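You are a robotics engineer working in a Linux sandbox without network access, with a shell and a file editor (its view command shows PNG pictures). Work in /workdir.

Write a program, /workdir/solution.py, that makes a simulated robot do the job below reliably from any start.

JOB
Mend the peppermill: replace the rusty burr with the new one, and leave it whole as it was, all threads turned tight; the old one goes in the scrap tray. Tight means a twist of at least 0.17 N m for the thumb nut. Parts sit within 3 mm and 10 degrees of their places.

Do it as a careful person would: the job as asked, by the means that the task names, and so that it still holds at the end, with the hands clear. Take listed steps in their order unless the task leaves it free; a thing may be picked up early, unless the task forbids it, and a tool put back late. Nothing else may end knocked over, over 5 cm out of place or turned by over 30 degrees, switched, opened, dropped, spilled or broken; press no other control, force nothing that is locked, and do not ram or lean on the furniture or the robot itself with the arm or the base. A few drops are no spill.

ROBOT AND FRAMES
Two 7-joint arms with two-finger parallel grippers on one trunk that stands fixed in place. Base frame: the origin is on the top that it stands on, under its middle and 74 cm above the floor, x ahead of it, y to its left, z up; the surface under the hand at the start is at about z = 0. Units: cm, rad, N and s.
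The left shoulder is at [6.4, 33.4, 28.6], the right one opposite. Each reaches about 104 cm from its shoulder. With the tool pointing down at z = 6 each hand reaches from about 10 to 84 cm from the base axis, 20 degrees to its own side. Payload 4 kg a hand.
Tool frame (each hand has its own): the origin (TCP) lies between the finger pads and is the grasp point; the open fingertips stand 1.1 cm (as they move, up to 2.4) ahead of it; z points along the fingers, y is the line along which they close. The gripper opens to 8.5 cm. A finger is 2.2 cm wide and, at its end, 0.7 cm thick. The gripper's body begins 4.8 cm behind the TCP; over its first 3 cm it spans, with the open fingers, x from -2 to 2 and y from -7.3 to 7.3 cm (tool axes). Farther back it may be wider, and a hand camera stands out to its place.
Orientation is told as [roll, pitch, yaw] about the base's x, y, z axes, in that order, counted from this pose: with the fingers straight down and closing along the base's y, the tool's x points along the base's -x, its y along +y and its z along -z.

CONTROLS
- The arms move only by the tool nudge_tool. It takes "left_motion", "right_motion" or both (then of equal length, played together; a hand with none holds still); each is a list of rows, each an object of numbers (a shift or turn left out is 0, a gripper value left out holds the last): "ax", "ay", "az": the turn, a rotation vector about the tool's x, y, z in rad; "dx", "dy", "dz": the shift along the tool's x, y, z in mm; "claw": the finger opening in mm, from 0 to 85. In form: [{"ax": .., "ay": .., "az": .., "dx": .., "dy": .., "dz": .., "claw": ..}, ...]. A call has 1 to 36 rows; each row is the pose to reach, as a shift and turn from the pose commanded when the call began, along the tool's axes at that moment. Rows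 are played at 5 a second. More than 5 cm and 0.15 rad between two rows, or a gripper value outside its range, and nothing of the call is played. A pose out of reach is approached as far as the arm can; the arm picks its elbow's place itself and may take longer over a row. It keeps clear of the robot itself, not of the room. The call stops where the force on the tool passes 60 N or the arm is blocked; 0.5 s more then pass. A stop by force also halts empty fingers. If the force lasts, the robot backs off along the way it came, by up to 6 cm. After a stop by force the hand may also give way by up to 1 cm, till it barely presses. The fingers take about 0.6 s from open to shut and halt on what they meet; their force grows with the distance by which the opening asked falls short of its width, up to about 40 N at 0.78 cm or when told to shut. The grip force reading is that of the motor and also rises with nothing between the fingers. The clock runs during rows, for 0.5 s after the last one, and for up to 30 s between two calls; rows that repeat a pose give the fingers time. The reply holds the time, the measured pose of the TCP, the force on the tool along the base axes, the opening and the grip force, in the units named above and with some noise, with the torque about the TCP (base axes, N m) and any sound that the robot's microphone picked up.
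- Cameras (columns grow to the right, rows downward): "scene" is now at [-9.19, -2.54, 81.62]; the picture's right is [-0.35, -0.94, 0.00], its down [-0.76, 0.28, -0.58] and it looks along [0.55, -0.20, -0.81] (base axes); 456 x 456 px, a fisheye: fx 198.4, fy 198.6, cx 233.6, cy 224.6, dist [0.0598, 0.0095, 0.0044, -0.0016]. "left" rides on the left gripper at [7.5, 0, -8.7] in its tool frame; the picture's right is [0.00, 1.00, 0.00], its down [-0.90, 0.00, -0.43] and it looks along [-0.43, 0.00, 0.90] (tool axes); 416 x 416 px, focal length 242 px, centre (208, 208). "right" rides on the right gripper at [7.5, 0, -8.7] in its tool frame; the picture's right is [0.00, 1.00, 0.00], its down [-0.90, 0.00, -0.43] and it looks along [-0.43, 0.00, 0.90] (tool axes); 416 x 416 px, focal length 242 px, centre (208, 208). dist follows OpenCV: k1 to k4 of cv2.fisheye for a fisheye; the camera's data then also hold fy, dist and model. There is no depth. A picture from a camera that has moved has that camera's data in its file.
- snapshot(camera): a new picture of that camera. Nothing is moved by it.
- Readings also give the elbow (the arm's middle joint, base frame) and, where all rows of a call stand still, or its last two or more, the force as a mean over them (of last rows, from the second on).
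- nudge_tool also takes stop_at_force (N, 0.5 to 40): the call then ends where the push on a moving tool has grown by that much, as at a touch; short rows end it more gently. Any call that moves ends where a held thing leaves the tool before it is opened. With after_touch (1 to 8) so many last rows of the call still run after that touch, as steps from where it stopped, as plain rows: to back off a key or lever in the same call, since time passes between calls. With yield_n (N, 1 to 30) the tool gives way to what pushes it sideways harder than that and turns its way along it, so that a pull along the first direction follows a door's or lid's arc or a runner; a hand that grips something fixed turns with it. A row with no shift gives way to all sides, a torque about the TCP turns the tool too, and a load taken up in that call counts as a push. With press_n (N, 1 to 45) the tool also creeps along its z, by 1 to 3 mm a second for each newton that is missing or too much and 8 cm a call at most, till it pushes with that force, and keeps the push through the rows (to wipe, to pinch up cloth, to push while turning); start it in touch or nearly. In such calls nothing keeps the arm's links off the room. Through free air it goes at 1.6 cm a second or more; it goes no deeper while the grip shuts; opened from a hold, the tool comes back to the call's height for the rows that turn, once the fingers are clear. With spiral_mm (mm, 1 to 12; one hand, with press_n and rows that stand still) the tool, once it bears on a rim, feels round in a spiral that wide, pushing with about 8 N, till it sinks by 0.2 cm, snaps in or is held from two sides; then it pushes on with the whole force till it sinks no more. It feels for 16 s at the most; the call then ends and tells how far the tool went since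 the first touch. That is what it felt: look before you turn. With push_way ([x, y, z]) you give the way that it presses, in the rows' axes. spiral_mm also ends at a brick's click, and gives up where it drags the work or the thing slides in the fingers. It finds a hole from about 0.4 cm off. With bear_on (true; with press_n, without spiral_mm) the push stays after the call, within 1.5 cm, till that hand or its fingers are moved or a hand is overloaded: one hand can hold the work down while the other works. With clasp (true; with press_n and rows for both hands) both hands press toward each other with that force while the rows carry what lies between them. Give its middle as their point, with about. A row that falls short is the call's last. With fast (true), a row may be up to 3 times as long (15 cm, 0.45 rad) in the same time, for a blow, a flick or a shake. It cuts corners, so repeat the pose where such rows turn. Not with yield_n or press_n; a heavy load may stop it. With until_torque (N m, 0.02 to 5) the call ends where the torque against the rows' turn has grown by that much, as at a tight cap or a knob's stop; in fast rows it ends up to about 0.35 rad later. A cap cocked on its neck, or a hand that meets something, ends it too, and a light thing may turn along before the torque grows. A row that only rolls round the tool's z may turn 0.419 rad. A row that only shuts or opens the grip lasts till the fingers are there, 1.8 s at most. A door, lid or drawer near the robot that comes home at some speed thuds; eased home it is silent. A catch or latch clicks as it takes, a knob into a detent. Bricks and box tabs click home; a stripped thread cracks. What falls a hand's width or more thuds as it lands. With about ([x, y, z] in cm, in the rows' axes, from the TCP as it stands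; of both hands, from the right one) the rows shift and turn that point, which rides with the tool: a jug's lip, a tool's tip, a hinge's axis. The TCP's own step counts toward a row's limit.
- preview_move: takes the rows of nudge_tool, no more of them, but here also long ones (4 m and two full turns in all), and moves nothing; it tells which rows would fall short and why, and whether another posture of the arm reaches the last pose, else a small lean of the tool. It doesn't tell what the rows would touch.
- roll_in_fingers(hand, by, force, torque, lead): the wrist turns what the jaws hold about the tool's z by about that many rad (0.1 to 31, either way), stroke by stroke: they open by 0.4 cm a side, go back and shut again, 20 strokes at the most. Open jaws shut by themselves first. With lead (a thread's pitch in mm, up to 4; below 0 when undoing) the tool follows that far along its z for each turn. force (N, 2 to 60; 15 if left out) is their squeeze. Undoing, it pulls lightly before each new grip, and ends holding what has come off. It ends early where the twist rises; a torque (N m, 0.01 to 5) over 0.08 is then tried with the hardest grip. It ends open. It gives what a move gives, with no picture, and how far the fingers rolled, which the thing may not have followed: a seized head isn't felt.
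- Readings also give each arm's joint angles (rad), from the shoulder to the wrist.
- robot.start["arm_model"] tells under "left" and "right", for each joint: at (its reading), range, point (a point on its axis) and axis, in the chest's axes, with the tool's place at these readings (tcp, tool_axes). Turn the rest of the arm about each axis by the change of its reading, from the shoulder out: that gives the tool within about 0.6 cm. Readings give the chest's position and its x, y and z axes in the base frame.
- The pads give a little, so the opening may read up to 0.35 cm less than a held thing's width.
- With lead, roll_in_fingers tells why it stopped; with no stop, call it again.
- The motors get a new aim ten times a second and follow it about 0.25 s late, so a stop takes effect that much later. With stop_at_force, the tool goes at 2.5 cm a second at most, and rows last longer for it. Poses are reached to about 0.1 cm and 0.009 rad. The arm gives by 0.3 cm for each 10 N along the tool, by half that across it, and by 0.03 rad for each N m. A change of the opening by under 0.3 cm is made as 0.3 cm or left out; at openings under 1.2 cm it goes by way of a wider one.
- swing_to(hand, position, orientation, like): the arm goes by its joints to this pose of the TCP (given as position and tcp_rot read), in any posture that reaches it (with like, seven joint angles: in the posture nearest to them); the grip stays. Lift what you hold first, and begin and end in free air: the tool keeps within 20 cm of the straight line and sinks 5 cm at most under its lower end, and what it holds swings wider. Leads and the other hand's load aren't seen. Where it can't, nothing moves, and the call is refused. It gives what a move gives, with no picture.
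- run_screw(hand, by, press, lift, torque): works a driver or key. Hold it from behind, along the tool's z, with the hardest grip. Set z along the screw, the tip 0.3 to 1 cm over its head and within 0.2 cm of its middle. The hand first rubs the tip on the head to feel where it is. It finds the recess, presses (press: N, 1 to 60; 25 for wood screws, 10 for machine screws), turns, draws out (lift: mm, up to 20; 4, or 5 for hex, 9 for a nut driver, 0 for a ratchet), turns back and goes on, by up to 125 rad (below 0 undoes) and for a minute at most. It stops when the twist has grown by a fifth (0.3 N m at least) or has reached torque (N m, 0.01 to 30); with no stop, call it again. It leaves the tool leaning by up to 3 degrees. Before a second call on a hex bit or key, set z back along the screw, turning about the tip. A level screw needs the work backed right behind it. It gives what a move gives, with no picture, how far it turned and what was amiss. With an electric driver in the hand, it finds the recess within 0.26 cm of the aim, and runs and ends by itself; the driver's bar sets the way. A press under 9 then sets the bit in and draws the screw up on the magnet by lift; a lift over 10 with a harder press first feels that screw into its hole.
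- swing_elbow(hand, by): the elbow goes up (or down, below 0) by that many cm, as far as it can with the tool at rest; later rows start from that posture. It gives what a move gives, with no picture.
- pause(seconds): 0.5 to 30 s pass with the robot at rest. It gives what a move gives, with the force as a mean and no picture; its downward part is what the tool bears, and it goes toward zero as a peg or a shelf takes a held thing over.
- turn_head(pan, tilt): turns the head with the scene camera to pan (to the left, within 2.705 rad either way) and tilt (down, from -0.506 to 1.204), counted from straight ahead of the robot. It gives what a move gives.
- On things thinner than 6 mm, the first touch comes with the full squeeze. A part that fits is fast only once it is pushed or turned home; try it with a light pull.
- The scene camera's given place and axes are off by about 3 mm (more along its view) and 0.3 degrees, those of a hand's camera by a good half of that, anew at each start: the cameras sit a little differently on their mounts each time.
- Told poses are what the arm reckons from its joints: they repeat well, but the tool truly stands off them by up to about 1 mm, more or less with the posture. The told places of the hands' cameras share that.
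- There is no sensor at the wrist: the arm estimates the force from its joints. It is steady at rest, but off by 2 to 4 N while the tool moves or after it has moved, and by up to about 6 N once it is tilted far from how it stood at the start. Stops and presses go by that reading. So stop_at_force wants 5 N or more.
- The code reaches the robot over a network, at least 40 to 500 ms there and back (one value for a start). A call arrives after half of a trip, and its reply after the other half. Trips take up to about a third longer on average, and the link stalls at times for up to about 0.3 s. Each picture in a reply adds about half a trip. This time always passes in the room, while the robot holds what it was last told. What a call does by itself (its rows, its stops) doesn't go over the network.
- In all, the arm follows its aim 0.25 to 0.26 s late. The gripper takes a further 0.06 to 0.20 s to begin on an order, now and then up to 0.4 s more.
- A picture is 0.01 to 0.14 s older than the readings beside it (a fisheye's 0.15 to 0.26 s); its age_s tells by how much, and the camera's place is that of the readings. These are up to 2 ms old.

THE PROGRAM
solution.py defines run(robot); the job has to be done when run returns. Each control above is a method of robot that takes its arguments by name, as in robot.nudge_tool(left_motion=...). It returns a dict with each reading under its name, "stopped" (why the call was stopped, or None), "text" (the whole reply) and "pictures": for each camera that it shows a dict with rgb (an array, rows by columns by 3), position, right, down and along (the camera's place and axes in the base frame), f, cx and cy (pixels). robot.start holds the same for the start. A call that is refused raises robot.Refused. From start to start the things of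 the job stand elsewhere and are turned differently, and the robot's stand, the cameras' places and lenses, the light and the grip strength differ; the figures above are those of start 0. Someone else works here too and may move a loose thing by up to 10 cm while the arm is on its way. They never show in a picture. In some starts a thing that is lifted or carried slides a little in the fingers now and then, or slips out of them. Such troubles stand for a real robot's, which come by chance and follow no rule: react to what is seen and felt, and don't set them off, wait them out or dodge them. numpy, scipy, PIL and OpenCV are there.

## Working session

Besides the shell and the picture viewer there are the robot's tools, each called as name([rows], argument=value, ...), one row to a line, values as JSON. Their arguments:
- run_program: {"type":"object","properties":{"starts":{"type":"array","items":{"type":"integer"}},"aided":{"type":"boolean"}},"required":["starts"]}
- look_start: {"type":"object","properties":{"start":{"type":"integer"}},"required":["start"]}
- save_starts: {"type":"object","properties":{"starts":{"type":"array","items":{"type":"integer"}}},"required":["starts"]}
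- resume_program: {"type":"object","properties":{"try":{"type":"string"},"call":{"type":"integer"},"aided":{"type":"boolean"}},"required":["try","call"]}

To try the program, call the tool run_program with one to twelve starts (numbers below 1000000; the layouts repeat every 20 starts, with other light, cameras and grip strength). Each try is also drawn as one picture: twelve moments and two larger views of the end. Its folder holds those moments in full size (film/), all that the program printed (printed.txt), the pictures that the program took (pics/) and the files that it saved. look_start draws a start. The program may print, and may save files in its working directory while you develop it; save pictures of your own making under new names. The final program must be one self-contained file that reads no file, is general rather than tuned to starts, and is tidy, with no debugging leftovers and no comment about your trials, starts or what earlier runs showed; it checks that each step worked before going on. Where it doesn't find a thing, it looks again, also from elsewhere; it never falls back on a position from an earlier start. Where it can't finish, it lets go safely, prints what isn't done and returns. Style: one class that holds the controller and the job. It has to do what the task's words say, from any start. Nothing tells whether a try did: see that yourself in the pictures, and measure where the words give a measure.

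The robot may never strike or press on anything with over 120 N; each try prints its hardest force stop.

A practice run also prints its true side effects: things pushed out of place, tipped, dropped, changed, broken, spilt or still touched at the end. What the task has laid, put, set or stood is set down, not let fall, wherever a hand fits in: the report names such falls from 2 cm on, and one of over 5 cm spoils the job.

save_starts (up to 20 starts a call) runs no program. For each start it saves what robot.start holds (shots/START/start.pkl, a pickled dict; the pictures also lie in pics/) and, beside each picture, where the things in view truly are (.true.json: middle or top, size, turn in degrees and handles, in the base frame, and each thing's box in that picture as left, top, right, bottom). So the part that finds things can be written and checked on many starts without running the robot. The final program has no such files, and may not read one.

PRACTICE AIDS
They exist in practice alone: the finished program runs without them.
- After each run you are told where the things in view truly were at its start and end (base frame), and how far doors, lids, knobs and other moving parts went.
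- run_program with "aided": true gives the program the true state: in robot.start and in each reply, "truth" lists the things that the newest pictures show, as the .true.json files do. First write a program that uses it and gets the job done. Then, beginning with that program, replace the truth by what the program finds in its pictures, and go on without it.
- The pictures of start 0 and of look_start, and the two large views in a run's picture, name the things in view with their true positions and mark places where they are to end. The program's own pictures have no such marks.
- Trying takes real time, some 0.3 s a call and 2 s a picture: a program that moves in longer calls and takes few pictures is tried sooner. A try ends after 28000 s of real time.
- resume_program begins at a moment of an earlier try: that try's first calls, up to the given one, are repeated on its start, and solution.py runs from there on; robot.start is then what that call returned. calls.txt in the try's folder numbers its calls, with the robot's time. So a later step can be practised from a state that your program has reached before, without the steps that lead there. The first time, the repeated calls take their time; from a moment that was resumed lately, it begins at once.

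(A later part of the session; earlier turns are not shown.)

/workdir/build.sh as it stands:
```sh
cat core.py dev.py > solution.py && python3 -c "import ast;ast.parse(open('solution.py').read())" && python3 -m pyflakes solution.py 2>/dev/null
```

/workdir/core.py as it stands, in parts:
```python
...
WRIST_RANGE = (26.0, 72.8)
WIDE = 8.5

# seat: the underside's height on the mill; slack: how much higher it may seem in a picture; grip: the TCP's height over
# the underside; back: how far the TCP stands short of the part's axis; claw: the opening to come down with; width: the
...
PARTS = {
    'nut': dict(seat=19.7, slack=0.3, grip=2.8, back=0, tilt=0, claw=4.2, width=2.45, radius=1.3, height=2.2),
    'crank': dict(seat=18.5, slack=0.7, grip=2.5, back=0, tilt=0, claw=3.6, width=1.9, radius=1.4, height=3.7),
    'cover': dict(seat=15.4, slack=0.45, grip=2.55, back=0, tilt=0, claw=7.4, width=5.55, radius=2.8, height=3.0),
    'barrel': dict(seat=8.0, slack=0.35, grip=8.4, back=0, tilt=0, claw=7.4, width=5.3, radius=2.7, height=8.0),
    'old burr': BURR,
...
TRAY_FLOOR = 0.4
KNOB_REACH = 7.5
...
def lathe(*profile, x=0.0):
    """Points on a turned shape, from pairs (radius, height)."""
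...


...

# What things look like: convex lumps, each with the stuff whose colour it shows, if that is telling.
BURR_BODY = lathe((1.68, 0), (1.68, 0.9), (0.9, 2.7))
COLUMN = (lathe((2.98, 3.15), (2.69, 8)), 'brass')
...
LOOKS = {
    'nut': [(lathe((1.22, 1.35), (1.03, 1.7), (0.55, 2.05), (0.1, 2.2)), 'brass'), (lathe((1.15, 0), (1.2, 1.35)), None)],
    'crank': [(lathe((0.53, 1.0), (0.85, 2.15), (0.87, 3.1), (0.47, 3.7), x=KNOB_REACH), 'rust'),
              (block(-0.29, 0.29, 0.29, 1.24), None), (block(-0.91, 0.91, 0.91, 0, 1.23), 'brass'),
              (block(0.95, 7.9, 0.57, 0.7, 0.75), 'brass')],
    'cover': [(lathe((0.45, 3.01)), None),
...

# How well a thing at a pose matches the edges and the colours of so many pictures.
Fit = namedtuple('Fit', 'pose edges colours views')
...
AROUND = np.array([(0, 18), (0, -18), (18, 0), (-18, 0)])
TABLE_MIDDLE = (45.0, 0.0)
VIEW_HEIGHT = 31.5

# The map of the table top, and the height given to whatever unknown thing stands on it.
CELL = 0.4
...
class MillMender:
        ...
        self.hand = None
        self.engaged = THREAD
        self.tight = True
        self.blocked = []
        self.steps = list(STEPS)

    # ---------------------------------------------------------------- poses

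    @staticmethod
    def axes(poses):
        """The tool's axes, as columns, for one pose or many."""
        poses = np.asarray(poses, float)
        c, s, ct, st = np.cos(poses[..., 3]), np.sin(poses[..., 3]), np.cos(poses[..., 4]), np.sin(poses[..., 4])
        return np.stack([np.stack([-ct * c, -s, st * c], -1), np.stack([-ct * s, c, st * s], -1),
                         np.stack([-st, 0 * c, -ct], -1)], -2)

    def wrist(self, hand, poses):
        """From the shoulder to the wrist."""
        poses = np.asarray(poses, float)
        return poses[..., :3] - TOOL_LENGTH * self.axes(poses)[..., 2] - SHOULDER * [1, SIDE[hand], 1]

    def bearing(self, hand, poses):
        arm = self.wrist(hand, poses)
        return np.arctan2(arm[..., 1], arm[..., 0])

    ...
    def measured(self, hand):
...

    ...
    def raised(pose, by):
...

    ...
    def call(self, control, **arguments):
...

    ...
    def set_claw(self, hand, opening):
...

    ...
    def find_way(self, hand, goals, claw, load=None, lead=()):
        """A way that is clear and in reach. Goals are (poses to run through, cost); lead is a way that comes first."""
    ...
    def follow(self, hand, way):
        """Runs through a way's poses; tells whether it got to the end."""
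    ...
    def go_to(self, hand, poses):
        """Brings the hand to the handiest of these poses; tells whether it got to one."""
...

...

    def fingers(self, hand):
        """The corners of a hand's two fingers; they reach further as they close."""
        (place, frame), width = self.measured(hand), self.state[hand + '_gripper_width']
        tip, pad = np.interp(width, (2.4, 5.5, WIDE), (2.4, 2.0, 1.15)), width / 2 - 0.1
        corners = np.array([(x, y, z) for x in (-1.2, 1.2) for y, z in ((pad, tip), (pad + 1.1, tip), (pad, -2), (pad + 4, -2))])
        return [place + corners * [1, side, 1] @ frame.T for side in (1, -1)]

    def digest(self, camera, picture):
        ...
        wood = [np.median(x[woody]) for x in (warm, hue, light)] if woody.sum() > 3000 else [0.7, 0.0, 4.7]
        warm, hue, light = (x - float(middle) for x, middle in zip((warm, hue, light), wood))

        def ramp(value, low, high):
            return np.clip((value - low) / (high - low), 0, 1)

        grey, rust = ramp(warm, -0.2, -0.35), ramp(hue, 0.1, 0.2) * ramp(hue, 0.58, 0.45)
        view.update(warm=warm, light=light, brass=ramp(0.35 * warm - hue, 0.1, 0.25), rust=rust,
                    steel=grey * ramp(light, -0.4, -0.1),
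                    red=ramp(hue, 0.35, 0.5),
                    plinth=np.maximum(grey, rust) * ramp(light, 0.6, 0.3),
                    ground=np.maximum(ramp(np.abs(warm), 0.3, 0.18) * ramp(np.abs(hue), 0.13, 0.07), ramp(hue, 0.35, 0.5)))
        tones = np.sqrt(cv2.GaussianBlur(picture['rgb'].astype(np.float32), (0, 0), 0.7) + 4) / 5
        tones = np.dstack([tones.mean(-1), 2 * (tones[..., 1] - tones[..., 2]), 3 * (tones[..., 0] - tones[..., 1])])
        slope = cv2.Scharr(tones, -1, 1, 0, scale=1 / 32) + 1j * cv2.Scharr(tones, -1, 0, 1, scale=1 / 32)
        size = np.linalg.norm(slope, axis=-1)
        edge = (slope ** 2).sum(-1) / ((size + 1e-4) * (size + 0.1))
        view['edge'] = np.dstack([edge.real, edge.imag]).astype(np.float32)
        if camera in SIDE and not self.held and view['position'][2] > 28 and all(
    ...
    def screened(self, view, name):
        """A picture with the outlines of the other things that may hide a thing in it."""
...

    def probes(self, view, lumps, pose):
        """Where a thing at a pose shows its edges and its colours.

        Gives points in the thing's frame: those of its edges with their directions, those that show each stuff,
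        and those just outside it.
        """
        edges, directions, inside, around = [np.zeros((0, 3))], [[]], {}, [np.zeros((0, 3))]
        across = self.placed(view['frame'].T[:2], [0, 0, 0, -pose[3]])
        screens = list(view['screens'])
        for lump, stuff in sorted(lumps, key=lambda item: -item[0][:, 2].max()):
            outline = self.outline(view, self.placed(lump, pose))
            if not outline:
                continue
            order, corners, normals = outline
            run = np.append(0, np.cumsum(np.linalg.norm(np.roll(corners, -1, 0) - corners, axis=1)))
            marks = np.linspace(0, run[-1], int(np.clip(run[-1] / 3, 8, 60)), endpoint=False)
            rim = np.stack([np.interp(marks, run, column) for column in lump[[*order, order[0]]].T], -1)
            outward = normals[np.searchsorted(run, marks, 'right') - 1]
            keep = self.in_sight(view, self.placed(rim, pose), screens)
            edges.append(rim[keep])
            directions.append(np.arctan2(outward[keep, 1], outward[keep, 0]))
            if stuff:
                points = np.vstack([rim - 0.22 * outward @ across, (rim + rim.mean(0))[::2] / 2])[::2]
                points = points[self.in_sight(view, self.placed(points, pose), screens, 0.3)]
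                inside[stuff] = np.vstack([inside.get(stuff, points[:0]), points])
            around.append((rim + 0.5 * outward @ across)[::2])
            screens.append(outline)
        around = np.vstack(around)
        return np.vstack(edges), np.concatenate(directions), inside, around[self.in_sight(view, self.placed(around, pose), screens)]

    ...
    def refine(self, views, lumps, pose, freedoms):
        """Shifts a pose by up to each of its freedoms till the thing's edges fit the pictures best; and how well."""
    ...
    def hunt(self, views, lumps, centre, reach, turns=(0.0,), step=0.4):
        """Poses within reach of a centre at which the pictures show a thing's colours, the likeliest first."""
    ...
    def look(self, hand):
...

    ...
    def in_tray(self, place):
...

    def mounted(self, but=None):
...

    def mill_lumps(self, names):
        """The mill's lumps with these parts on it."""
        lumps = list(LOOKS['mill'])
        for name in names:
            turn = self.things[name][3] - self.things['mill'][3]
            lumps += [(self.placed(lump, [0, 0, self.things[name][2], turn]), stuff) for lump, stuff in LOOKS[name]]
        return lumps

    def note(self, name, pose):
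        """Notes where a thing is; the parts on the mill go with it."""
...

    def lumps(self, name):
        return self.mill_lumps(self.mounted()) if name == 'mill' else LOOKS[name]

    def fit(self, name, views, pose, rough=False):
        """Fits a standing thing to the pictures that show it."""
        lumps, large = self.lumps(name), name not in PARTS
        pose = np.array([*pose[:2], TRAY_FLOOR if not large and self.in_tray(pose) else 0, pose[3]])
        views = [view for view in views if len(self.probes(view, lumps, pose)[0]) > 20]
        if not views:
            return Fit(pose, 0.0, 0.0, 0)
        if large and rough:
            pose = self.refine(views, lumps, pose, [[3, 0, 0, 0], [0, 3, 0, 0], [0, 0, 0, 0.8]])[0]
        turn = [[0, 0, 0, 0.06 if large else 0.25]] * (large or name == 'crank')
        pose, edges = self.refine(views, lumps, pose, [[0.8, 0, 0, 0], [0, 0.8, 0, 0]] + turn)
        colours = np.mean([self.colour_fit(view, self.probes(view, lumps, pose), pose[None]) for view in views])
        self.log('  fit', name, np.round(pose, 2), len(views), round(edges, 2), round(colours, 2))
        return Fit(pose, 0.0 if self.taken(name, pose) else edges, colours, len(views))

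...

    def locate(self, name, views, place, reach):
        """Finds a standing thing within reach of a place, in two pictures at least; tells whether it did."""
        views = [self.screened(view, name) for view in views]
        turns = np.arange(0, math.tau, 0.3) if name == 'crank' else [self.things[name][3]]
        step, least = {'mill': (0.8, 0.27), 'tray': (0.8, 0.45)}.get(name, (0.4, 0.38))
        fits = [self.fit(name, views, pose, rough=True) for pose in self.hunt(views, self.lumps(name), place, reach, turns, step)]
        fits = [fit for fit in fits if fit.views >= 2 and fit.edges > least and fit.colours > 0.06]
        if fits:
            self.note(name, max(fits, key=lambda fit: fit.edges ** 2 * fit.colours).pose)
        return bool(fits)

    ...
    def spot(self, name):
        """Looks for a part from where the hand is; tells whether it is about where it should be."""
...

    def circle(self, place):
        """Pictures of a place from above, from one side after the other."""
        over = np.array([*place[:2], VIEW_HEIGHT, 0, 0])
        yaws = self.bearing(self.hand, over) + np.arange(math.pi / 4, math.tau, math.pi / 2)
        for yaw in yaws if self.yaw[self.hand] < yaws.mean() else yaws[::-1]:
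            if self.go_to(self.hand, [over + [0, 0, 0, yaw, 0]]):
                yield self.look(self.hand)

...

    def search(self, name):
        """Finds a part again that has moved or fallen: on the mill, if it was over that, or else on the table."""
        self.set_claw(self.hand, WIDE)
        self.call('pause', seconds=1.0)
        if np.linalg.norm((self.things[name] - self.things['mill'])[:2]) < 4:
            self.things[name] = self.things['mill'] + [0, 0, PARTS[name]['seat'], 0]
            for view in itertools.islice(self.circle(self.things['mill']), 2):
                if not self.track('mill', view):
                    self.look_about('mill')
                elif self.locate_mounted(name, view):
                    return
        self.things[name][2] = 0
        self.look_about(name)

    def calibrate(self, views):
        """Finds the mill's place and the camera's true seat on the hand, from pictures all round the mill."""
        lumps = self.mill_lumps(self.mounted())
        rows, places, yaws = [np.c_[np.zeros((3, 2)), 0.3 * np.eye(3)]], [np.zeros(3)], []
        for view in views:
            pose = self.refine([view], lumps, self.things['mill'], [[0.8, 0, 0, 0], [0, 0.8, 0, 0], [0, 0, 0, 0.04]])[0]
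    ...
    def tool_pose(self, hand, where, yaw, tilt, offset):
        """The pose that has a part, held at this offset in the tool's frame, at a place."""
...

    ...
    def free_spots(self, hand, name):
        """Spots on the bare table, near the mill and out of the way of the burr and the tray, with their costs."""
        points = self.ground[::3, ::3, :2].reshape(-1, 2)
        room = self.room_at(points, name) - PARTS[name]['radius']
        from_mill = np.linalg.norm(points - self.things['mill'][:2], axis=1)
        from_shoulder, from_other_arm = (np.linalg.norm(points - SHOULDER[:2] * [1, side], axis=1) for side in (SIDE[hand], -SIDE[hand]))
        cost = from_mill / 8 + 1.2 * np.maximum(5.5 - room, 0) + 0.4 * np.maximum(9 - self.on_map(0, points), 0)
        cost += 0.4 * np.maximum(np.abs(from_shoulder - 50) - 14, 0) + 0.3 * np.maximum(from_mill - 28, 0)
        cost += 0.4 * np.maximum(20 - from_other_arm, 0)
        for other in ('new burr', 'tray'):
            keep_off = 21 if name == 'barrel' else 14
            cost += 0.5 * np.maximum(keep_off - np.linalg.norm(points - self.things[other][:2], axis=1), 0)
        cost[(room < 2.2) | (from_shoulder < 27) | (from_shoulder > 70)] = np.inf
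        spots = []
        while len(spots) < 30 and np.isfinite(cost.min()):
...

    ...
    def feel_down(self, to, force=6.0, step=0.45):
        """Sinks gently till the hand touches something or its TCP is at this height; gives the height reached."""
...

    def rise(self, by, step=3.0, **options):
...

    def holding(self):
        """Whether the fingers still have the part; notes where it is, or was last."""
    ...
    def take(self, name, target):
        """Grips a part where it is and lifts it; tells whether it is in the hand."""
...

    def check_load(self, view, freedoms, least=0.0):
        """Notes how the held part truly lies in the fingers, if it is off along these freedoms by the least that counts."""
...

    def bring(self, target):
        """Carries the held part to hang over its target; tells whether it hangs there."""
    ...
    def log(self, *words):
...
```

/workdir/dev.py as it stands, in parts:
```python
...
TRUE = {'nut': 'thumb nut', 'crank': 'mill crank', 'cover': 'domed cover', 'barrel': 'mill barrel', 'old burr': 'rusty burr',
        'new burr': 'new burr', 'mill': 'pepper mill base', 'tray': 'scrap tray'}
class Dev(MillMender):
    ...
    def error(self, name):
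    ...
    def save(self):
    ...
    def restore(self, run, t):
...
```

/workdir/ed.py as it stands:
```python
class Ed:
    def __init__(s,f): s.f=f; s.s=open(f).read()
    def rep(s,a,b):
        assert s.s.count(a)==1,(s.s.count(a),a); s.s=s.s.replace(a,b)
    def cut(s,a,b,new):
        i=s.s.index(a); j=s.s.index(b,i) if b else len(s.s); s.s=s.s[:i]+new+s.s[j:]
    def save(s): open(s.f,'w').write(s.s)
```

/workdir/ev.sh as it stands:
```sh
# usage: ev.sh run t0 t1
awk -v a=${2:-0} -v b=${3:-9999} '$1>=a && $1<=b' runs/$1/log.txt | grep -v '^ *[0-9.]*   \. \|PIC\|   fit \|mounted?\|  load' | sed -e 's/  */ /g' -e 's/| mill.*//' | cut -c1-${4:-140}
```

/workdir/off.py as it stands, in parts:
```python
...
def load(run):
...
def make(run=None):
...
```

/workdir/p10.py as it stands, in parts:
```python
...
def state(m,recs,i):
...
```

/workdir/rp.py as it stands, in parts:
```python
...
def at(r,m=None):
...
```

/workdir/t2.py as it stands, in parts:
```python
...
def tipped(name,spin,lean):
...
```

View /workdir/v/a.png

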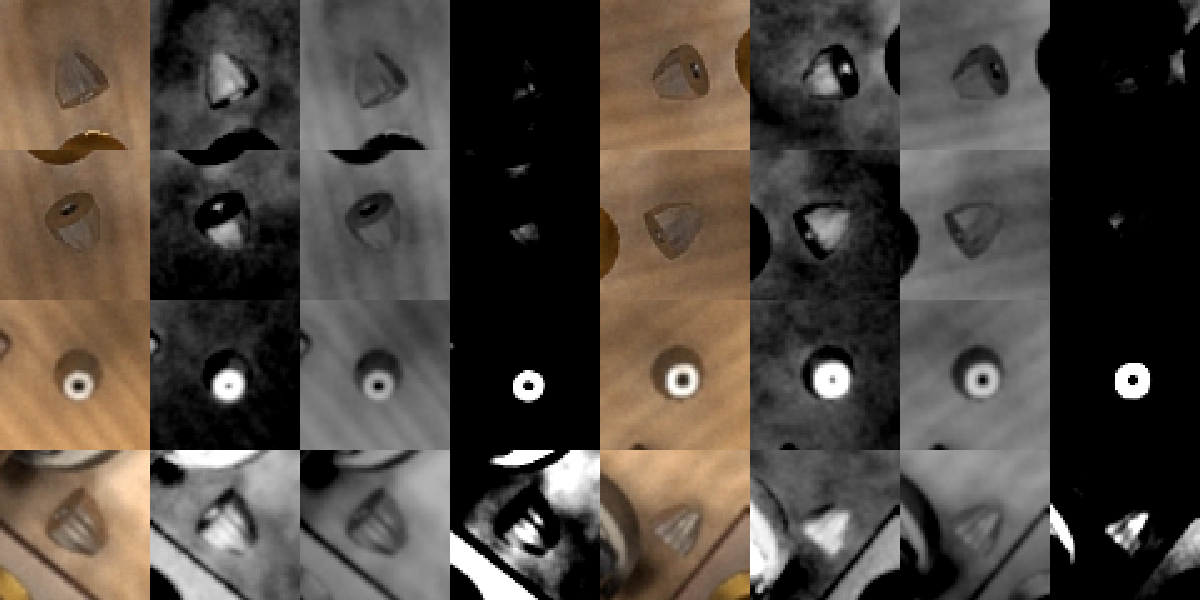

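View /workdir/v/b.png

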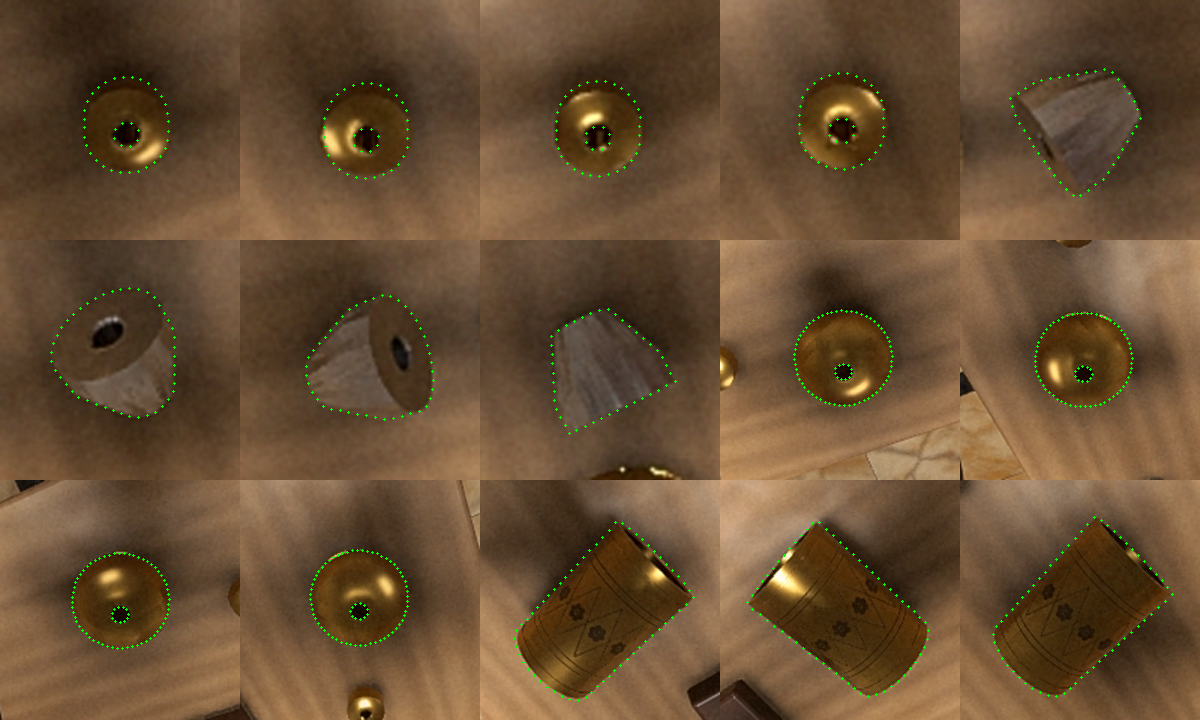

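```bash
cd /workdir; cat > e2.py <<'E'
from ed import Ed
e=Ed('core.py')
e.rep('''WIDE = 8.5
''','''WIDE = 8.5
TILTS = (0.7, 0.35, 0, -0.35, -0.7, -1.15)
''')
e.rep('''# What things look like: convex lumps, each with the stuff whose colour it shows, if that is telling.
''','''def tipped(lumps, waist, lean, spin=0.0):
    """A part as it lies after a spin about its axis and a lean toward x, with its waist over the origin."""
    lumps = [(Rotation.from_euler('zy', [spin, lean]).apply(lump - waist), stuff) for lump, stuff in lumps]
    height = -min(lump[:, 2].min() for lump, _ in lumps)
    return Fall([(lump + [0, 0, height], stuff) for lump, stuff in lumps], lean, height)


# What things look like: convex lumps from the top down, each with the stuff whose colour it shows, if that is telling.
NUT_BODY = (lathe((1.15, 0), (1.22, 1.35), (1.03, 1.7), (0.55, 2.05), (0.1, 2.2)), 'brass')
''')
e.rep('''# How well a thing at a pose matches''','''# How a fallen part may come to rest: its lumps, its lean and the height of its waist, where it is to be gripped.
Fall = namedtuple('Fall', 'lumps lean waist')
UPRIGHT = Fall(None, 0, 0)
FALLS = {
    'nut': [tipped([(lathe((0.35, 0)), None), NUT_BODY], (0, 0, 0.7), lean) for lean in (2.17, math.pi)]
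    + [tipped([NUT_BODY], (0, 0, 0.7), math.pi / 2)],
    'crank': [tipped(LOOKS['crank'], (KNOB_REACH, 0, 2.5), math.pi / 2, spin) for spin in (math.pi / 2, -math.pi / 2)],
    'cover': [tipped([(lathe((2.1, 0)), None), LOOKS['cover'][1]], (0, 0, 1.0), math.pi)],
    'barrel': [tipped(LOOKS['barrel'][1:], (0, 0, 4.0), math.pi / 2)],
    **{name: [tipped([(lathe((0.46, 0)), None), (BURR_BODY, stuff)], (0, 0, 0.45), lean) for lean, stuff in ways]
       for name, ways in (('old burr', ((1.95, 'rust'), (math.pi, 'rust'))), ('new burr', ((1.95, 'dull'), (math.pi, 'steel'))))},
}

# How well a thing at a pose matches''')
e.rep('''        tip, pad = np.interp(width, (2.4, 5.5, WIDE), (2.4, 2.0, 1.15)), width / 2 - 0.1
''','''        tip, pad = self.finger_length(width), width / 2 - 0.1
''')
e.rep('''    def fingers(self, hand):
        """The corners of a hand's two fingers; they reach further as they close."""
''','''    @staticmethod
    def finger_length(width):
        """How far the fingertips stand ahead of the TCP; they reach further as they close."""
        return np.interp(width, (2.4, 5.5, WIDE), (2.4, 2.0, 1.15))

    def fingers(self, hand):
        """The corners of a hand's two fingers."""
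''')
e.rep('''                    steel=grey * ramp(light, -0.4, -0.1),
                    red=ramp(hue, 0.35, 0.5),
''','''                    steel=grey * ramp(light, -0.4, -0.1), red=ramp(hue, 0.35, 0.5),
                    dull=ramp(light - cv2.GaussianBlur(light, (0, 0), 12), -0.03, -0.15) * ramp(warm, 0.25, 0.1),
''')
e.rep('''        for lump, stuff in sorted(lumps, key=lambda item: -item[0][:, 2].max()):
''','''        for lump, stuff in lumps:
''')
e.rep('''for lump, stuff in LOOKS[name]]
        return lumps
''','''for lump, stuff in LOOKS[name]]
        return sorted(lumps, key=lambda item: -item[0][:, 2].max())
''')
e.cut('''    def lumps(self, name):''','''        views = [view for view in views if len(self.probes''','''    def lumps(self, name, fall):
        return fall.lumps or (self.mill_lumps(self.mounted()) if name == 'mill' else LOOKS[name])

    @staticmethod
    def turns(name, fall):
        """The yaws to try for a thing: one, if it looks the same from all sides."""
        return np.arange(0, math.tau, 0.3 if name == 'crank' else 0.6) if name == 'crank' or 0 < fall.lean < math.pi else [0.0]

    def fit(self, name, views, pose, fall=UPRIGHT, rough=False):
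        """Fits a thing on the table to the pictures that show it."""
        lumps, large = self.lumps(name, fall), name not in PARTS
        pose = np.array([*pose[:2], TRAY_FLOOR if not large and self.in_tray(pose) else 0, pose[3]])
''')
e.rep('''        turn = [[0, 0, 0, 0.06 if large else 0.25]] * (large or name == 'crank')
''','''        turn = [[0, 0, 0, 0.06 if large else 0.25]] * (large or len(self.turns(name, fall)) > 1)
''')
e.rep('''        self.log('  fit', name, np.round(pose, 2)''','''        self.log('  fit', name, round(fall.lean, 2), np.round(pose, 2)''')
e.cut('''    def locate(self, name, views, place, reach):''','''        fits = [fit for fit in fits if fit.views >= 2''','''    def locate(self, name, views, place, reach, fall=UPRIGHT):
        """Finds a thing within reach of a place, in two pictures at least; tells whether it did."""
        views = [self.screened(view, name) for view in views]
        turns = self.turns(name, fall) if name in PARTS else [self.things[name][3]]
        step, least = {'mill': (0.8, 0.27), 'tray': (0.8, 0.45)}.get(name, (0.4, 0.27 if fall.lean else 0.38))
        fits = [self.fit(name, views, pose, fall, rough=True)
                for pose in self.hunt(views, self.lumps(name, fall), place, reach, turns, step)]
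''')
e.cut('''    def circle(self, place):''','''    def search(self, name):''','''    def circle(self, place, height=VIEW_HEIGHT):
        """Pictures of a place from above, from one side after the other."""
        over = np.array([*place[:2], height, 0, 0])
        yaws = self.bearing(self.hand, over) + np.arange(math.pi / 4, math.tau, math.pi / 2)
        for yaw in yaws if self.yaw[self.hand] < yaws.mean() else yaws[::-1]:
            if self.go_to(self.hand, [over + [0, 0, 0, yaw, 0]]):
                yield self.look(self.hand)

    def inspect(self, name):
        """Looks closely at a part on the table and gives the way that it rests, or None if it isn't there."""
        views, place = [], self.things[name]
        for height in PARTS[name]['height'] + np.array([10, 16, 22]):
            if len(views) < 3:
                views += [self.screened(view, name) for view in self.circle(place, height)]
        fits = [(self.fit(name, views, self.refine(views, self.lumps(name, fall), [*place[:3], turn], NEARBY)[0], fall), fall)
                for fall in (UPRIGHT, *FALLS[name]) for turn in self.turns(name, fall) if views]
        fit, fall = max(fits, key=lambda item: item[0].edges + 0.03 * (item[1] is UPRIGHT), default=(None, None))
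        self.log('INSPECT', name, len(views), fit and (np.round(fit.pose, 2), round(fall.lean, 2), round(fit.edges, 2)),
                 [round(max(f.edges for f, g in fits if g is h), 2) for h in (UPRIGHT, *FALLS[name]) if fits])
        if not fit or fit.edges < 0.25:
            return None
        self.note(name, fit.pose)
        return fall

    def look_about(self, name):
        """Looks from more and more places till a thing is found, first from over where it was; gives the way that it rests."""
        for place in [self.things[name][:2], self.things['mill'][:2], *self.things['mill'][:2] + AROUND]:
            views = []
            for view in self.circle(place):
                views.append(view)
                if len(views) > 1 and self.locate(name, views, place, 20):
                    # From afar, the nut and the cover look much the same whichever way up they are.
                    return name in ('nut', 'cover') and self.inspect(name) or UPRIGHT
            for fall in FALLS.get(name, ()):
                found = self.locate(name, views, place, 20, fall) and self.inspect(name)
                if found:
                    return found
        raise RuntimeError(f'the {name} is not to be found anywhere')

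''')
e.rep('''        self.things[name][2] = 0
        self.look_about(name)
''','''        self.things[name][2] = 0
        for _ in range(6):
            fall = self.look_about(name)
            if fall is UPRIGHT or name == 'old burr' and self.in_tray(self.things[name]):
                return
            self.stand_up(name, fall)
        raise RuntimeError(f'the {name} has fallen over and does not stand up again')
''')
e.rep('''        """Finds a part again that has moved or fallen: on the mill, if it was over that, or else on the table."""''',
'''        """Finds a part again that has moved or fallen, on the mill or on the table, and stands it up if need be."""''')
e.rep('''VIEW_HEIGHT = 31.5
''','''VIEW_HEIGHT = 31.5
NEARBY = ((1.5, 0, 0, 0), (0, 1.5, 0, 0), (0, 0, 0, 0.3))
''')
e.rep('''    def check_load(self, view''','''    def stand_up(self, name, fall):
        """Grips a fallen part by its waist, swings it upright as far as the wrist allows and lets it go on a free spot."""
        hand, part, where = self.hand, PARTS[name], self.things[name]
        goals, swings = [], {}
        for turn, tilt in itertools.product(np.arange(0, math.tau, math.pi if fall.lean < math.pi else math.pi / 4), TILTS):
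            overlap = min(1.0, (fall.waist - 0.25 - 1.1 * abs(math.sin(tilt))) / math.cos(tilt))
            if overlap > 0.3:
                offset = np.array([0, 0, self.finger_length(part['width']) - overlap])
                grip = self.tool_pose(hand, where + [0, 0, fall.waist, 0], where[3] + turn, tilt, offset)
                end = np.clip(tilt + (-fall.lean if turn else fall.lean), min(TILTS), max(TILTS))
                swings[id(grip)] = end, offset
                cost = 8 * (fall.lean - abs(end - tilt))
                goals += self.goal(hand, [self.raised(grip, 7), grip], part['claw'] + 0.6, None, [name], cost, 0.3)
        found = self.find_way(hand, goals, WIDE)
        if not found:
            raise RuntimeError(f'there is no way to grip the fallen {name}')
        way, (_, grip) = found
        self.log('STAND UP', name, np.round(grip, 2), swings[id(grip)])
        if not self.follow(hand, way):
            return
        self.set_claw(hand, part['claw'] + 0.6)
        if self.feel_down(grip[2], step=0.3) < grip[2] + 0.5 and abs(self.set_claw(hand, 0) - part['width']) < 0.6:
            self.rise(7, step=1.0)
            del self.things[name]
            tilt, offset = swings[id(grip)]
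            goals = [goal for spot, cost in self.free_spots(hand, name)[:10] for yaw in np.arange(0, math.tau, math.pi / 4)
                     for pose in [self.tool_pose(hand, [*spot, part['height'] / 2], yaw, tilt, offset)]
                     for goal in self.goal(hand, [self.raised(pose, 5), pose], part['claw'], None, cost=cost)]
            found = self.find_way(hand, goals, part['width'])
            if found:
                self.follow(hand, found[0])
            self.feel_down(1.0, step=0.3)
            place, frame = self.measured(hand)
            self.things[name] = np.array([*(place + frame @ offset)[:2], 0, 0])
        self.set_claw(hand, part['claw'] + 0.6)
        self.rise(part['height'] + 4, step=1.5)
        self.set_claw(hand, WIDE)

    def check_load(self, view''')
e.rep('''        for other in ('new burr', 'tray'):
''','''        for other in {'new burr', 'tray'} - {name}:
''')
e.save()
e=Ed('dev.py')
e.rep('''    def circle(self, place):
        if self.tag == 'start':
            self.tag = 'mill'
        return super().circle(place)
''','''    def circle(self, place, *a):
        if self.tag == 'start':
            self.tag = 'mill'
        return super().circle(place, *a)

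    def inspect(self, name):
        tag, self.tag = self.tag, 'near ' + name
        fall = super().inspect(name)
        t = self.known.get(TRUE[name], {})
        self.log('INSPECTED', name, fall and round(math.degrees(fall.lean)), 'true', t.get('centre'), t.get('tilt'))
        self.tag = tag
        return fall

    def stand_up(self, name, fall):
        self.events.append('stand ' + name)
        super().stand_up(name, fall)
        self.tag += '+'
''')
e.save()
E
python3 e2.py; sh build.sh; cat > t4.py <<'E'
from rp import *
import sys, itertools
for run,tags in (('034_start412',('far',)),('028_start417',('search',))):
    recs=load(run)
    for tag,G in itertools.groupby(recs,key=lambda r:r['tag']):
        G=list(G)
        if not tag.startswith(tags): continue
        name=tag.split(' ',1)[1]
        for i in range(0,len(G),4):
            m=make(); L=[]; m.log=lambda *a:L.append(a)
            views=[]
            for r in G[i:i+4]:
                m,v=at(r,m); views.append(v)
            t=[t for r in G[i:i+4] for t in r['truth'] if t['name']==TRUE[name]]
            c=G[i]['tcp'][0]
            print(run,tag,len(views),np.round(c[:2],1),t and (t[0]['centre'],t[0]['tilt']))
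            if len(views)<2: continue
            for fall in (UPRIGHT,*FALLS[name]):
                L.clear(); t0=time.time(); ok=m.locate(name,views,c,20,fall)
                print('   ',round(fall.lean,2),ok,round(time.time()-t0,1),[(a[3][:2].round(1).tolist(),)+tuple(round(float(x),2) for x in a[5:]) for a in sorted(L,key=lambda a:-a[5]**2*a[6])[:2]])
E
python3 t4.py
```

```text
034_start412 far nut 4 [59.2 49.9] ([59.1, 50.0, 1.1], 180)
    0 False 0.3 [([38.4, 70.3], 0.11, 0.02), ([34.2, 72.0], 0.04, 0.12)]
    2.17 True 2.6 [([59.0, 50.0], 0.49, 0.72), ([68.6, 28.9], 0.45, 0.42)]
    3.14 True 0.3 [([59.0, 50.1], 0.54, 0.78), ([39.5, 66.7], 0.07, 0.15)]
    1.57 False 2.4 []
034_start412 far new burr 4 [39.7 52.2] ([39.5, 52.3, 1.3], 112)
    0 False 0.3 [([36.8, 31.6], 0.15, 0.46), ([32.0, 31.9], 0.16, 0.09)]
    1.95 True 3.7 [([39.4, 52.8], 0.3, 0.65), ([62.9, 62.0], 0.16, 0.39)]
    3.14 False 0.3 [([37.0, 30.0], 0.22, 0.13), ([32.0, 30.5], 0.15, 0.09)]
034_start412 far cover 4 [52.2 52.4] ([52.0, 52.5, 1.5], 0)
    0 True 0.5 [([51.9, 52.4], 0.75, 0.92), ([28.4, 72.4], 0.08, 0.13)]
    3.14 True 0.5 [([51.9, 52.5], 0.5, 0.68), ([68.8, 27.4], 0.15, 0.26)]
034_start412 far barrel 4 [69.8 42.3] ([69.6, 42.5, 2.7], 90)
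    0 False 0.6 [([45.8, 66.0], 0.11, 0.19), ([70.6, 41.4], 0.07, 0.24)]
    1.57 True 4.7 [([69.5, 42.5], 0.67, 0.76), ([69.9, 40.4], 0.25, 0.46)]
028_start417 search nut 3 [14.8 19.2] ([13.5, 23.7, 1.2], 124)
    0 False 0.2 [([13.4, 24.0], 0.65, 0.96), ([35.9, 23.6], 0.22, 0.13)]
    2.17 True 2.0 [([13.6, 24.0], 0.49, 0.78), ([36.5, 24.1], 0.15, 0.2)]
    3.14 True 0.2 [([13.3, 23.9], 0.37, 0.79), ([34.5, 33.4], 0.17, 0.11)]
    1.57 False 1.8 [([13.6, 24.1], 0.61, 0.86)]
028_start417 search new burr 2 [ 2.7 10.4] ([5.5, 15.1, 1.4], 0)
    0 True 0.2 [([5.5, 15.2], 0.63, 1.0), ([11.8, -10.6], 0.18, 0.19)]
    1.95 True 1.9 [([-11.3, 21.4], 0.43, 0.6), ([4.8, 15.2], 0.33, 0.51)]
    3.14 True 0.2 [([5.4, 15.2], 0.36, 0.26), ([2.7, 30.7], 0.12, 0.2)]
028_start417 search new burr 4 [ 5.4 15.5] ([5.0, 6.2, 1.3], 112)
    0 False 0.4 [([31.2, 17.7], 0.09, 0.24), ([3.0, 30.9], 0.09, 0.17)]
    1.95 False 3.3 [([-11.1, 25.1], 0.44, 0.68), ([-16.0, 25.1], 0.28, 0.47)]
    3.14 False 0.4 [([30.0, -1.1], 0.15, 0.24), ([31.0, 17.5], 0.14, 0.27)]
028_start417 search new burr 4 [13.8  5.4] ([5.0, 6.2, 1.3], 112)
    0 False 0.4 [([12.9, -13.4], 0.18, 0.18), ([31.6, 17.6], 0.11, 0.21)]
    1.95 False 3.2 [([5.4, 6.1], 0.26, 0.46), ([5.8, -0.7], 0.23, 0.45)]
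    3.14 False 0.3 [([31.3, 17.6], 0.15, 0.21), ([30.4, -1.2], 0.13, 0.25)]
028_start417 search new burr 2 [ 13.7 -16.6] ([5.0, 6.2, 1.3], 112)
    0 False 0.2 [([-0.9, -3.0], 0.17, 0.36), ([-2.2, -2.6], 0.14, 0.23)]
    1.95 False 1.9 [([-10.9, -13.0], 0.36, 0.59), ([-8.6, -0.5], 0.32, 0.42)]
    3.14 False 0.2 [([30.1, -38.9], 0.17, 0.26), ([30.2, -2.1], 0.16, 0.26)]
```

```bash
cd /workdir; cat > e3.py <<'E'
from ed import Ed
e=Ed('core.py')
e.rep('''        views = [view for view in views if len(self.probes(view, lumps, pose)[0]) > 20]
''','''        enough = 11 if name == 'nut' or fall.lean else 20
        views = [view for view in views if len(self.probes(view, lumps, pose)[0]) > enough]
''')
e.rep('0.27 if fall.lean else 0.38','0.22 if fall.lean else 0.38')
e.save()
E
python3 e3.py; cat > ex5.py <<'E'


def run(robot):
    np.set_printoptions(suppress=True, linewidth=200)
    m = Dev(robot)
    import glob, pickle
    for source in SOURCES:
        recs = pickle.load(open('/workdir/runs/%s/rec.pkl' % source, 'rb'))
        if any(np.allclose(r['state']['left_position'], m.state['left_position'], atol=0.05) and np.allclose(r['state']['right_position'], m.state['right_position'], atol=0.05) and abs(r['t'] - m.state['t']) < 1.5 for r in recs):
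            break
    m.restore(source, m.state['t'])
    rng = np.random.default_rng(int(source[-3:]) + SEED)
    for name in NAMES:
        try:
            m.busy = name
            m.tag = 'drop'
            if not m.take(name, 'table'):
                m.search(name)
                m.take(name, 'table')
            if not (m.held and m.bring('table')):
                print('no', name); continue
            h = m.hand
            p = m.pose(h)
            for tilt in (-1.1, -0.8):
                goals = [[p[0], p[1], p[2] + rng.uniform(3, 9), m.bearing(h, p) + math.pi + rng.uniform(-2, 2), tilt] for k in range(3)]
                if m.go_to(h, goals):
                    break
            m.holding()
            m.held = None
            m.set_claw(h, WIDE)
            m.call('pause', seconds=2)
            t0 = m.state['t']
            m.log('DROPPED', name)
            m.search(name)
            t = m.known[TRUE[name]]
            print(name, 'after', round(m.state['t'] - t0), 's', m.events, 'true', t['centre'], t['tilt'], m.error(name))
        except Exception:
            t = m.known[TRUE[name]]
            print(name, t['centre'], t['tilt'], traceback.format_exc()[-400:])
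        m.events.clear()
        m.save()
SOURCES = ['028_start412', '028_start400', '028_start413', '028_start405']
SEED = 0
NAMES = ('nut', 'new burr', 'nut', 'new burr', 'cover', 'crank', 'barrel')
E
cat core.py dev.py ex5.py > solution.py; python3 -m pyflakes solution.py
```

```text
python3.13: No module named pyflakes
```

resume_program(try="028_start412", call=163, aided=true)

```text
start 412: the program ran to its end; ended at 665 s after 395 calls; force stops 0; side effects: mill burr on the floor; picture: runs/036_start412/film.png
truly, at the start (base frame, cm): new burr middle [37.9, 39.7, 1.4], turned 50.0 degrees; mill barrel middle [55.0, 36.0, 12.0], turned -180.0 degrees; domed cover middle [55.0, 36.0, 16.9], turned -180.0 degrees; mill crank middle [51.3, 36.0, 20.4], turned -180.0 degrees; thumb nut middle [55.0, 36.0, 20.8], turned -180.0 degrees; mill scrap top [34.5, 30.2, 0.4], turned 174.0 degrees; leaflet middle [29.0, 10.9, 13.3], turned 0.0 degrees
truly, at the end (base frame, cm): mill barrel middle [77.9, 40.0, 4.0], turned -132.0 degrees; domed cover middle [49.7, 48.0, 1.5], turned 178.0 degrees; mill crank middle [66.2, 26.3, 1.9], turned -135.0 degrees; thumb nut middle [59.6, 55.0, 1.2], turned 13.0 degrees; rusty burr middle [34.4, 30.0, 1.8], turned 135.0 degrees; mill scrap top [34.5, 30.2, 0.4], turned 174.0 degrees; pepper mill base middle [55.0, 36.0, 10.3], turned -180.0 degrees; scrap tray middle [34.5, 30.2, 1.1], turned 174.0 degrees; leaflet middle [29.0, 10.9, 13.3], turned 0.0 degrees
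truly, parts that move: white pizza box right lid wing turns from 90 (shut) to 0 (open) degrees: 0 at the start, 0 to 0 on the way, 0 at the end; white pizza box right back ear turns from 90 (shut) to 0 (open) degrees: 0 at the start, 0 to 0 on the way, 0 at the end; white pizza box right side turns from 90 (shut) to 0 (open) degrees: 0 at the start, 0 to 0 on the way, 0 at the end
nut after 81 s ['search nut', 'stand nut'] true [56.9, 49.3, 1.1] 0 [56.8  49.29  0.   -0.05] err [-0.1  -0.01  0.    0.  ] tilt 0
new burr after 10 s ['search new burr'] true [28.0, 55.6, 1.4] 0 [28.03 55.57  0.    0.  ] err [ 0.03 -0.03  0.   -0.  ] tilt 0
nut after 25 s ['search nut'] true [59.6, 55.0, 1.2] 86 [59.52 54.96  0.   -0.04] err [-0.08 -0.04  0.5  -0.  ] tilt 86
new burr [38.7, 101.8, -72.7] 112 ion.py", line 1533, in run
    m.search(name)
    ~~~~~~~~^^^^^^
  File "solution.py", line 1462, in search
    super().search(name)
    ~~~~~~~~~~~~~~^^^^^^
  File "solution.py", line 776, in search
    fall = self.look_about(name)
  File "solution.py", line 761, in look_about
    raise RuntimeError(f'the {name} is not to be found anywhere')
RuntimeError: the new burr is not to be found anywhere

cover after 21 s ['search cover'] true [49.7, 48.0, 1.5] 0 [49.58 47.97  0.    0.  ] err [-0.12 -0.03  0.   -0.  ] tilt 0
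crank [66.2, 26.3, 1.9] 0 Traceback (most recent call last):
  File "solution.py", line 1516, in run
    if not m.take(name, 'table'):
           ~~~~~~^^^^^^^^^^^^^^^
  File "solution.py", line 988, in take
    raise RuntimeError(f'neither hand finds a way to move the {name}')
RuntimeError: neither hand finds a way to move the crank

barrel after 14 s ['search barrel'] true [77.9, 40.0, 4.0] 0 [77.68 39.97  0.    0.  ] err [-0.22 -0.03  0.    0.  ] tilt 0
```

```bash
cd /workdir; sh ev.sh 036_start412 0 9999 170 | grep -v 'refused\|OVER\|SPOT'; grep -c refused runs/036_start412/log.txt; sh ev.sh 036_start412 560 640 200 | head -20
```

```text
 0.0 SHIFTED domed cover [46.1, 51.6, 1.5] -> [55.0, 36.0, 16.9] 158.0 -180.0 tilt 0
 0.0 SHIFTED mill crank [66.2, 26.3, 1.9] -> [51.3, 36.0, 20.4] -135.0 -180.0 tilt 0
 148.8 SHIFTED thumb nut [55.0, 36.0, 20.8] -> [55.0, 36.0, 22.3] -180.0 -148.0 tilt 0
 155.4 SHIFTED thumb nut [55.0, 36.0, 22.3] -> [59.3, 51.6, 5.1] -148.0 -154.0 tilt 0
 163.1 SHIFTED thumb nut [59.3, 51.6, 5.1] -> [59.4, 51.6, 1.1] -154.0 -154.0 tilt 0
 180.2 SHIFTED mill crank [51.2, 36.0, 20.1] -> [66.0, 26.2, 5.6] -180.0 -135.0 tilt 5
 188.4 SHIFTED mill crank [66.0, 26.2, 5.6] -> [66.2, 26.3, 1.9] -135.0 -135.0 tilt 0
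 203.6 SHIFTED domed cover [55.0, 36.0, 16.9] -> [46.1, 51.6, 5.5] -180.0 158.0 tilt 0
 210.9 SHIFTED domed cover [46.1, 51.6, 5.5] -> [46.1, 51.6, 1.5] 158.0 158.0 tilt 0
 213.4 SHIFTED rusty burr [34.4, 30.0, 1.8] -> [55.0, 36.0, 10.1] 135.0 -180.0 tilt 0
 227.0 SHIFTED mill barrel [55.0, 35.9, 12.0] -> [68.7, 48.1, 8.0] -180.0 -135.0 tilt 0
 234.7 SHIFTED mill barrel [68.7, 48.1, 8.0] -> [68.8, 48.1, 4.0] -135.0 -135.0 tilt 0
 258.3 SHIFTED rusty burr [55.0, 36.0, 10.1] -> [34.3, 30.1, 6.8] -180.0 135.0 tilt 0
 265.1 SHIFTED rusty burr [34.3, 30.1, 6.8] -> [34.4, 30.0, 1.8] 135.0 135.0 tilt 0
 286.2 DROPPED nut
 286.2 SEARCH nut
 312.6 INSPECT nut 4 (array([60.97, 48.52, 0. , 2.1 ]), 1.57, np.float64(0.56)) [np.float64(0.52), np.float64(0.42), np.float64(0.36), np.float64(0.56)]
 312.6 INSPECTED nut 90 true [60.9, 48.8, 1.2] 90
 312.6 STAND UP nut [60.31 49.66 2.79 2.1 -0.7 ] (np.float64(0.7), array([0. , 0. , 2.05183012]))
 366.9 INSPECT nut 4 (array([56.8 , 49.29, 0. , -0.05]), 0, np.float64(0.64)) [np.float64(0.64), np.float64(0.44), np.float64(0.38), np.float64(0.52)]
 366.9 INSPECTED nut 0 true [56.9, 49.3, 1.1] 0
 366.9 SEARCHED nut [56.8 49.29 0. -0.05] err [-0.1 -0.01 0. 0. ] tilt 0
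 396.5 DROPPED new burr
 396.5 SEARCH new burr
 406.2 SEARCHED new burr [28.03 55.57 0. 0. ] err [ 0.03 -0.03 0. -0. ] tilt 0
 424.5 DROPPED nut
 424.5 SEARCH nut
 449.6 INSPECT nut 4 (array([59.52, 54.96, 0. , -0.04]), 0, np.float64(0.57)) [np.float64(0.57), np.float64(0.44), np.float64(0.39), np.float64(0.58)]
 449.6 INSPECTED nut 0 true [59.6, 55.0, 1.2] 86
 449.6 SEARCHED nut [59.52 54.96 0. -0.04] err [-0.08 -0.04 0.5 -0. ] tilt 86
 478.1 DROPPED new burr
 478.1 SEARCH new burr
 519.8 INSPECT new burr 3 (array([49.85, 60.93, 0. , 1.6 ]), 1.95, np.float64(0.15)) [np.float64(0.08), np.float64(0.15), np.float64(0.07)]
 519.8 INSPECTED new burr None true [38.7, 101.8, -72.7] 112
 545.1 INSPECT new burr 4 (array([68.48, 60.82, 0. , 1.82]), 1.95, np.float64(0.15)) [np.float64(0.1), np.float64(0.15), np.float64(0.11)]
 545.1 INSPECTED new burr None true [38.7, 101.8, -72.7] 112
 583.3 INSPECT new burr 3 (array([29.88, 58.79, 0. , 4.74]), 1.95, np.float64(0.12)) [np.float64(0.05), np.float64(0.12), np.float64(0.04)]
 583.3 INSPECTED new burr None true [38.7, 101.8, -72.7] 112
 604.3 DROPPED cover
 604.3 SEARCH cover
 625.2 INSPECT cover 3 (array([49.58, 47.97, 0. , 0. ]), 0, np.float64(0.69)) [np.float64(0.69), np.float64(0.37)]
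 625.2 INSPECTED cover 0 true [49.7, 48.0, 1.5] 0
 625.2 SEARCHED cover [49.58 47.97 0. 0. ] err [-0.12 -0.03 0. -0. ] tilt 0
 650.7 DROPPED barrel
 650.7 SEARCH barrel
 665.2 SEARCHED barrel [77.68 39.97 0. 0. ] err [-0.22 -0.03 0. 0. ] tilt 0
104
 568.8 refused [36.9 35.9 31.5 5.6 0. ] left hand would fall short: row 1, 2 (row 1: joint 6, 7 at its end (1 is at the shoulder); short by 0.2 cm and 0.279 rad; another posture of the arm reaches the
 568.8 refused [36.9 35.9 31.5 5.6 0. ] left hand would fall short: row 1, 2 (row 1: joint 6, 7 at its end (1 is at the shoulder); short by 0.2 cm and 0.279 rad; another posture of the arm reaches the
 568.8 refused [36.9 35.9 31.5 5.6 0. ] left hand would fall short: row 1, 2 (row 1: joint 6, 7 at its end (1 is at the shoulder); short by 0.2 cm and 0.279 rad; another posture of the arm reaches the
 568.8 refused [31.8 60.3 12.7 6.3 0. ] left hand would fall short: row 1, 2 (row 1: joint 6, 7 at its end (1 is at the shoulder); short by 2.0 cm and 0.157 rad; another posture of the arm reaches the
 568.8 refused [31.8 60.3 12.7 6.3 0. ] left hand would fall short: row 1, 2 (row 1: joint 6, 7 at its end (1 is at the shoulder); short by 3.9 cm and 0.367 rad; another posture of the arm reaches the
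 568.8 refused [31.8 60.3 12.7 6.3 0. ] left hand would fall short: row 2 (row 2: joint 6, 7 at its end (1 is at the shoulder); short by 13.2 cm and 0.768 rad; another posture of the arm reaches the l
 583.3 INSPECT new burr 3 (array([29.88, 58.79, 0. , 4.74]), 1.95, np.float64(0.12)) [np.float64(0.05), np.float64(0.12), np.float64(0.04)]
 583.3 INSPECTED new burr None true [38.7, 101.8, -72.7] 112
 589.3 SPOT cover True [46.02 51.56 0. 2.76] err [-0.08 -0.04 0. 0. ] tilt 0 
 597.9 OVER table True [in hand [-0.1, -0.17, -0.05] tilt 0] 
 604.3 DROPPED cover
 604.3 SEARCH cover
 625.2 refused [49.6 47.9 13. 5.8 0. ] left hand would fall short: row 1, 2 (row 1: joint 6, 7 at its end (1 is at the shoulder); short by 0.2 cm and 0.524 rad; another posture of the arm reaches the 
 625.2 refused [49.6 47.9 13. 5.8 0. ] left hand would fall short: row 1, 2 (row 1: joint 6, 7 at its end (1 is at the shoulder); short by 0.2 cm and 0.524 rad; another posture of the arm reaches the 
 625.2 refused [49.6 47.9 13. 5.8 0. ] left hand would fall short: row 1, 2 (row 1: joint 6, 7 at its end (1 is at the shoulder); short by 0.2 cm and 0.524 rad; another posture of the arm reaches the 
 625.2 INSPECT cover 3 (array([49.58, 47.97, 0. , 0. ]), 0, np.float64(0.69)) [np.float64(0.69), np.float64(0.37)]
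 625.2 INSPECTED cover 0 true [49.7, 48.0, 1.5] 0
 625.2 SEARCHED cover [49.58 47.97 0. 0. ] err [-0.12 -0.03 0. -0. ] tilt 0
 625.2 refused [68.8 28.9 10.2 3.9 0. ] left hand would fall short: row 1, 2, 3, 4 (row 1: joint 7 at its end (1 is at the shoulder); short by 8.5 cm and 0.07 rad; another posture of the arm reaches t
 625.2 refused [68.8 28.9 10.2 3.9 0. ] left hand would fall short: row 1, 2, 3, 4 (row 1: joint 7 at its end (1 is at the shoulder); short by 8.5 cm and 0.07 rad; another posture of the arm reaches t
```

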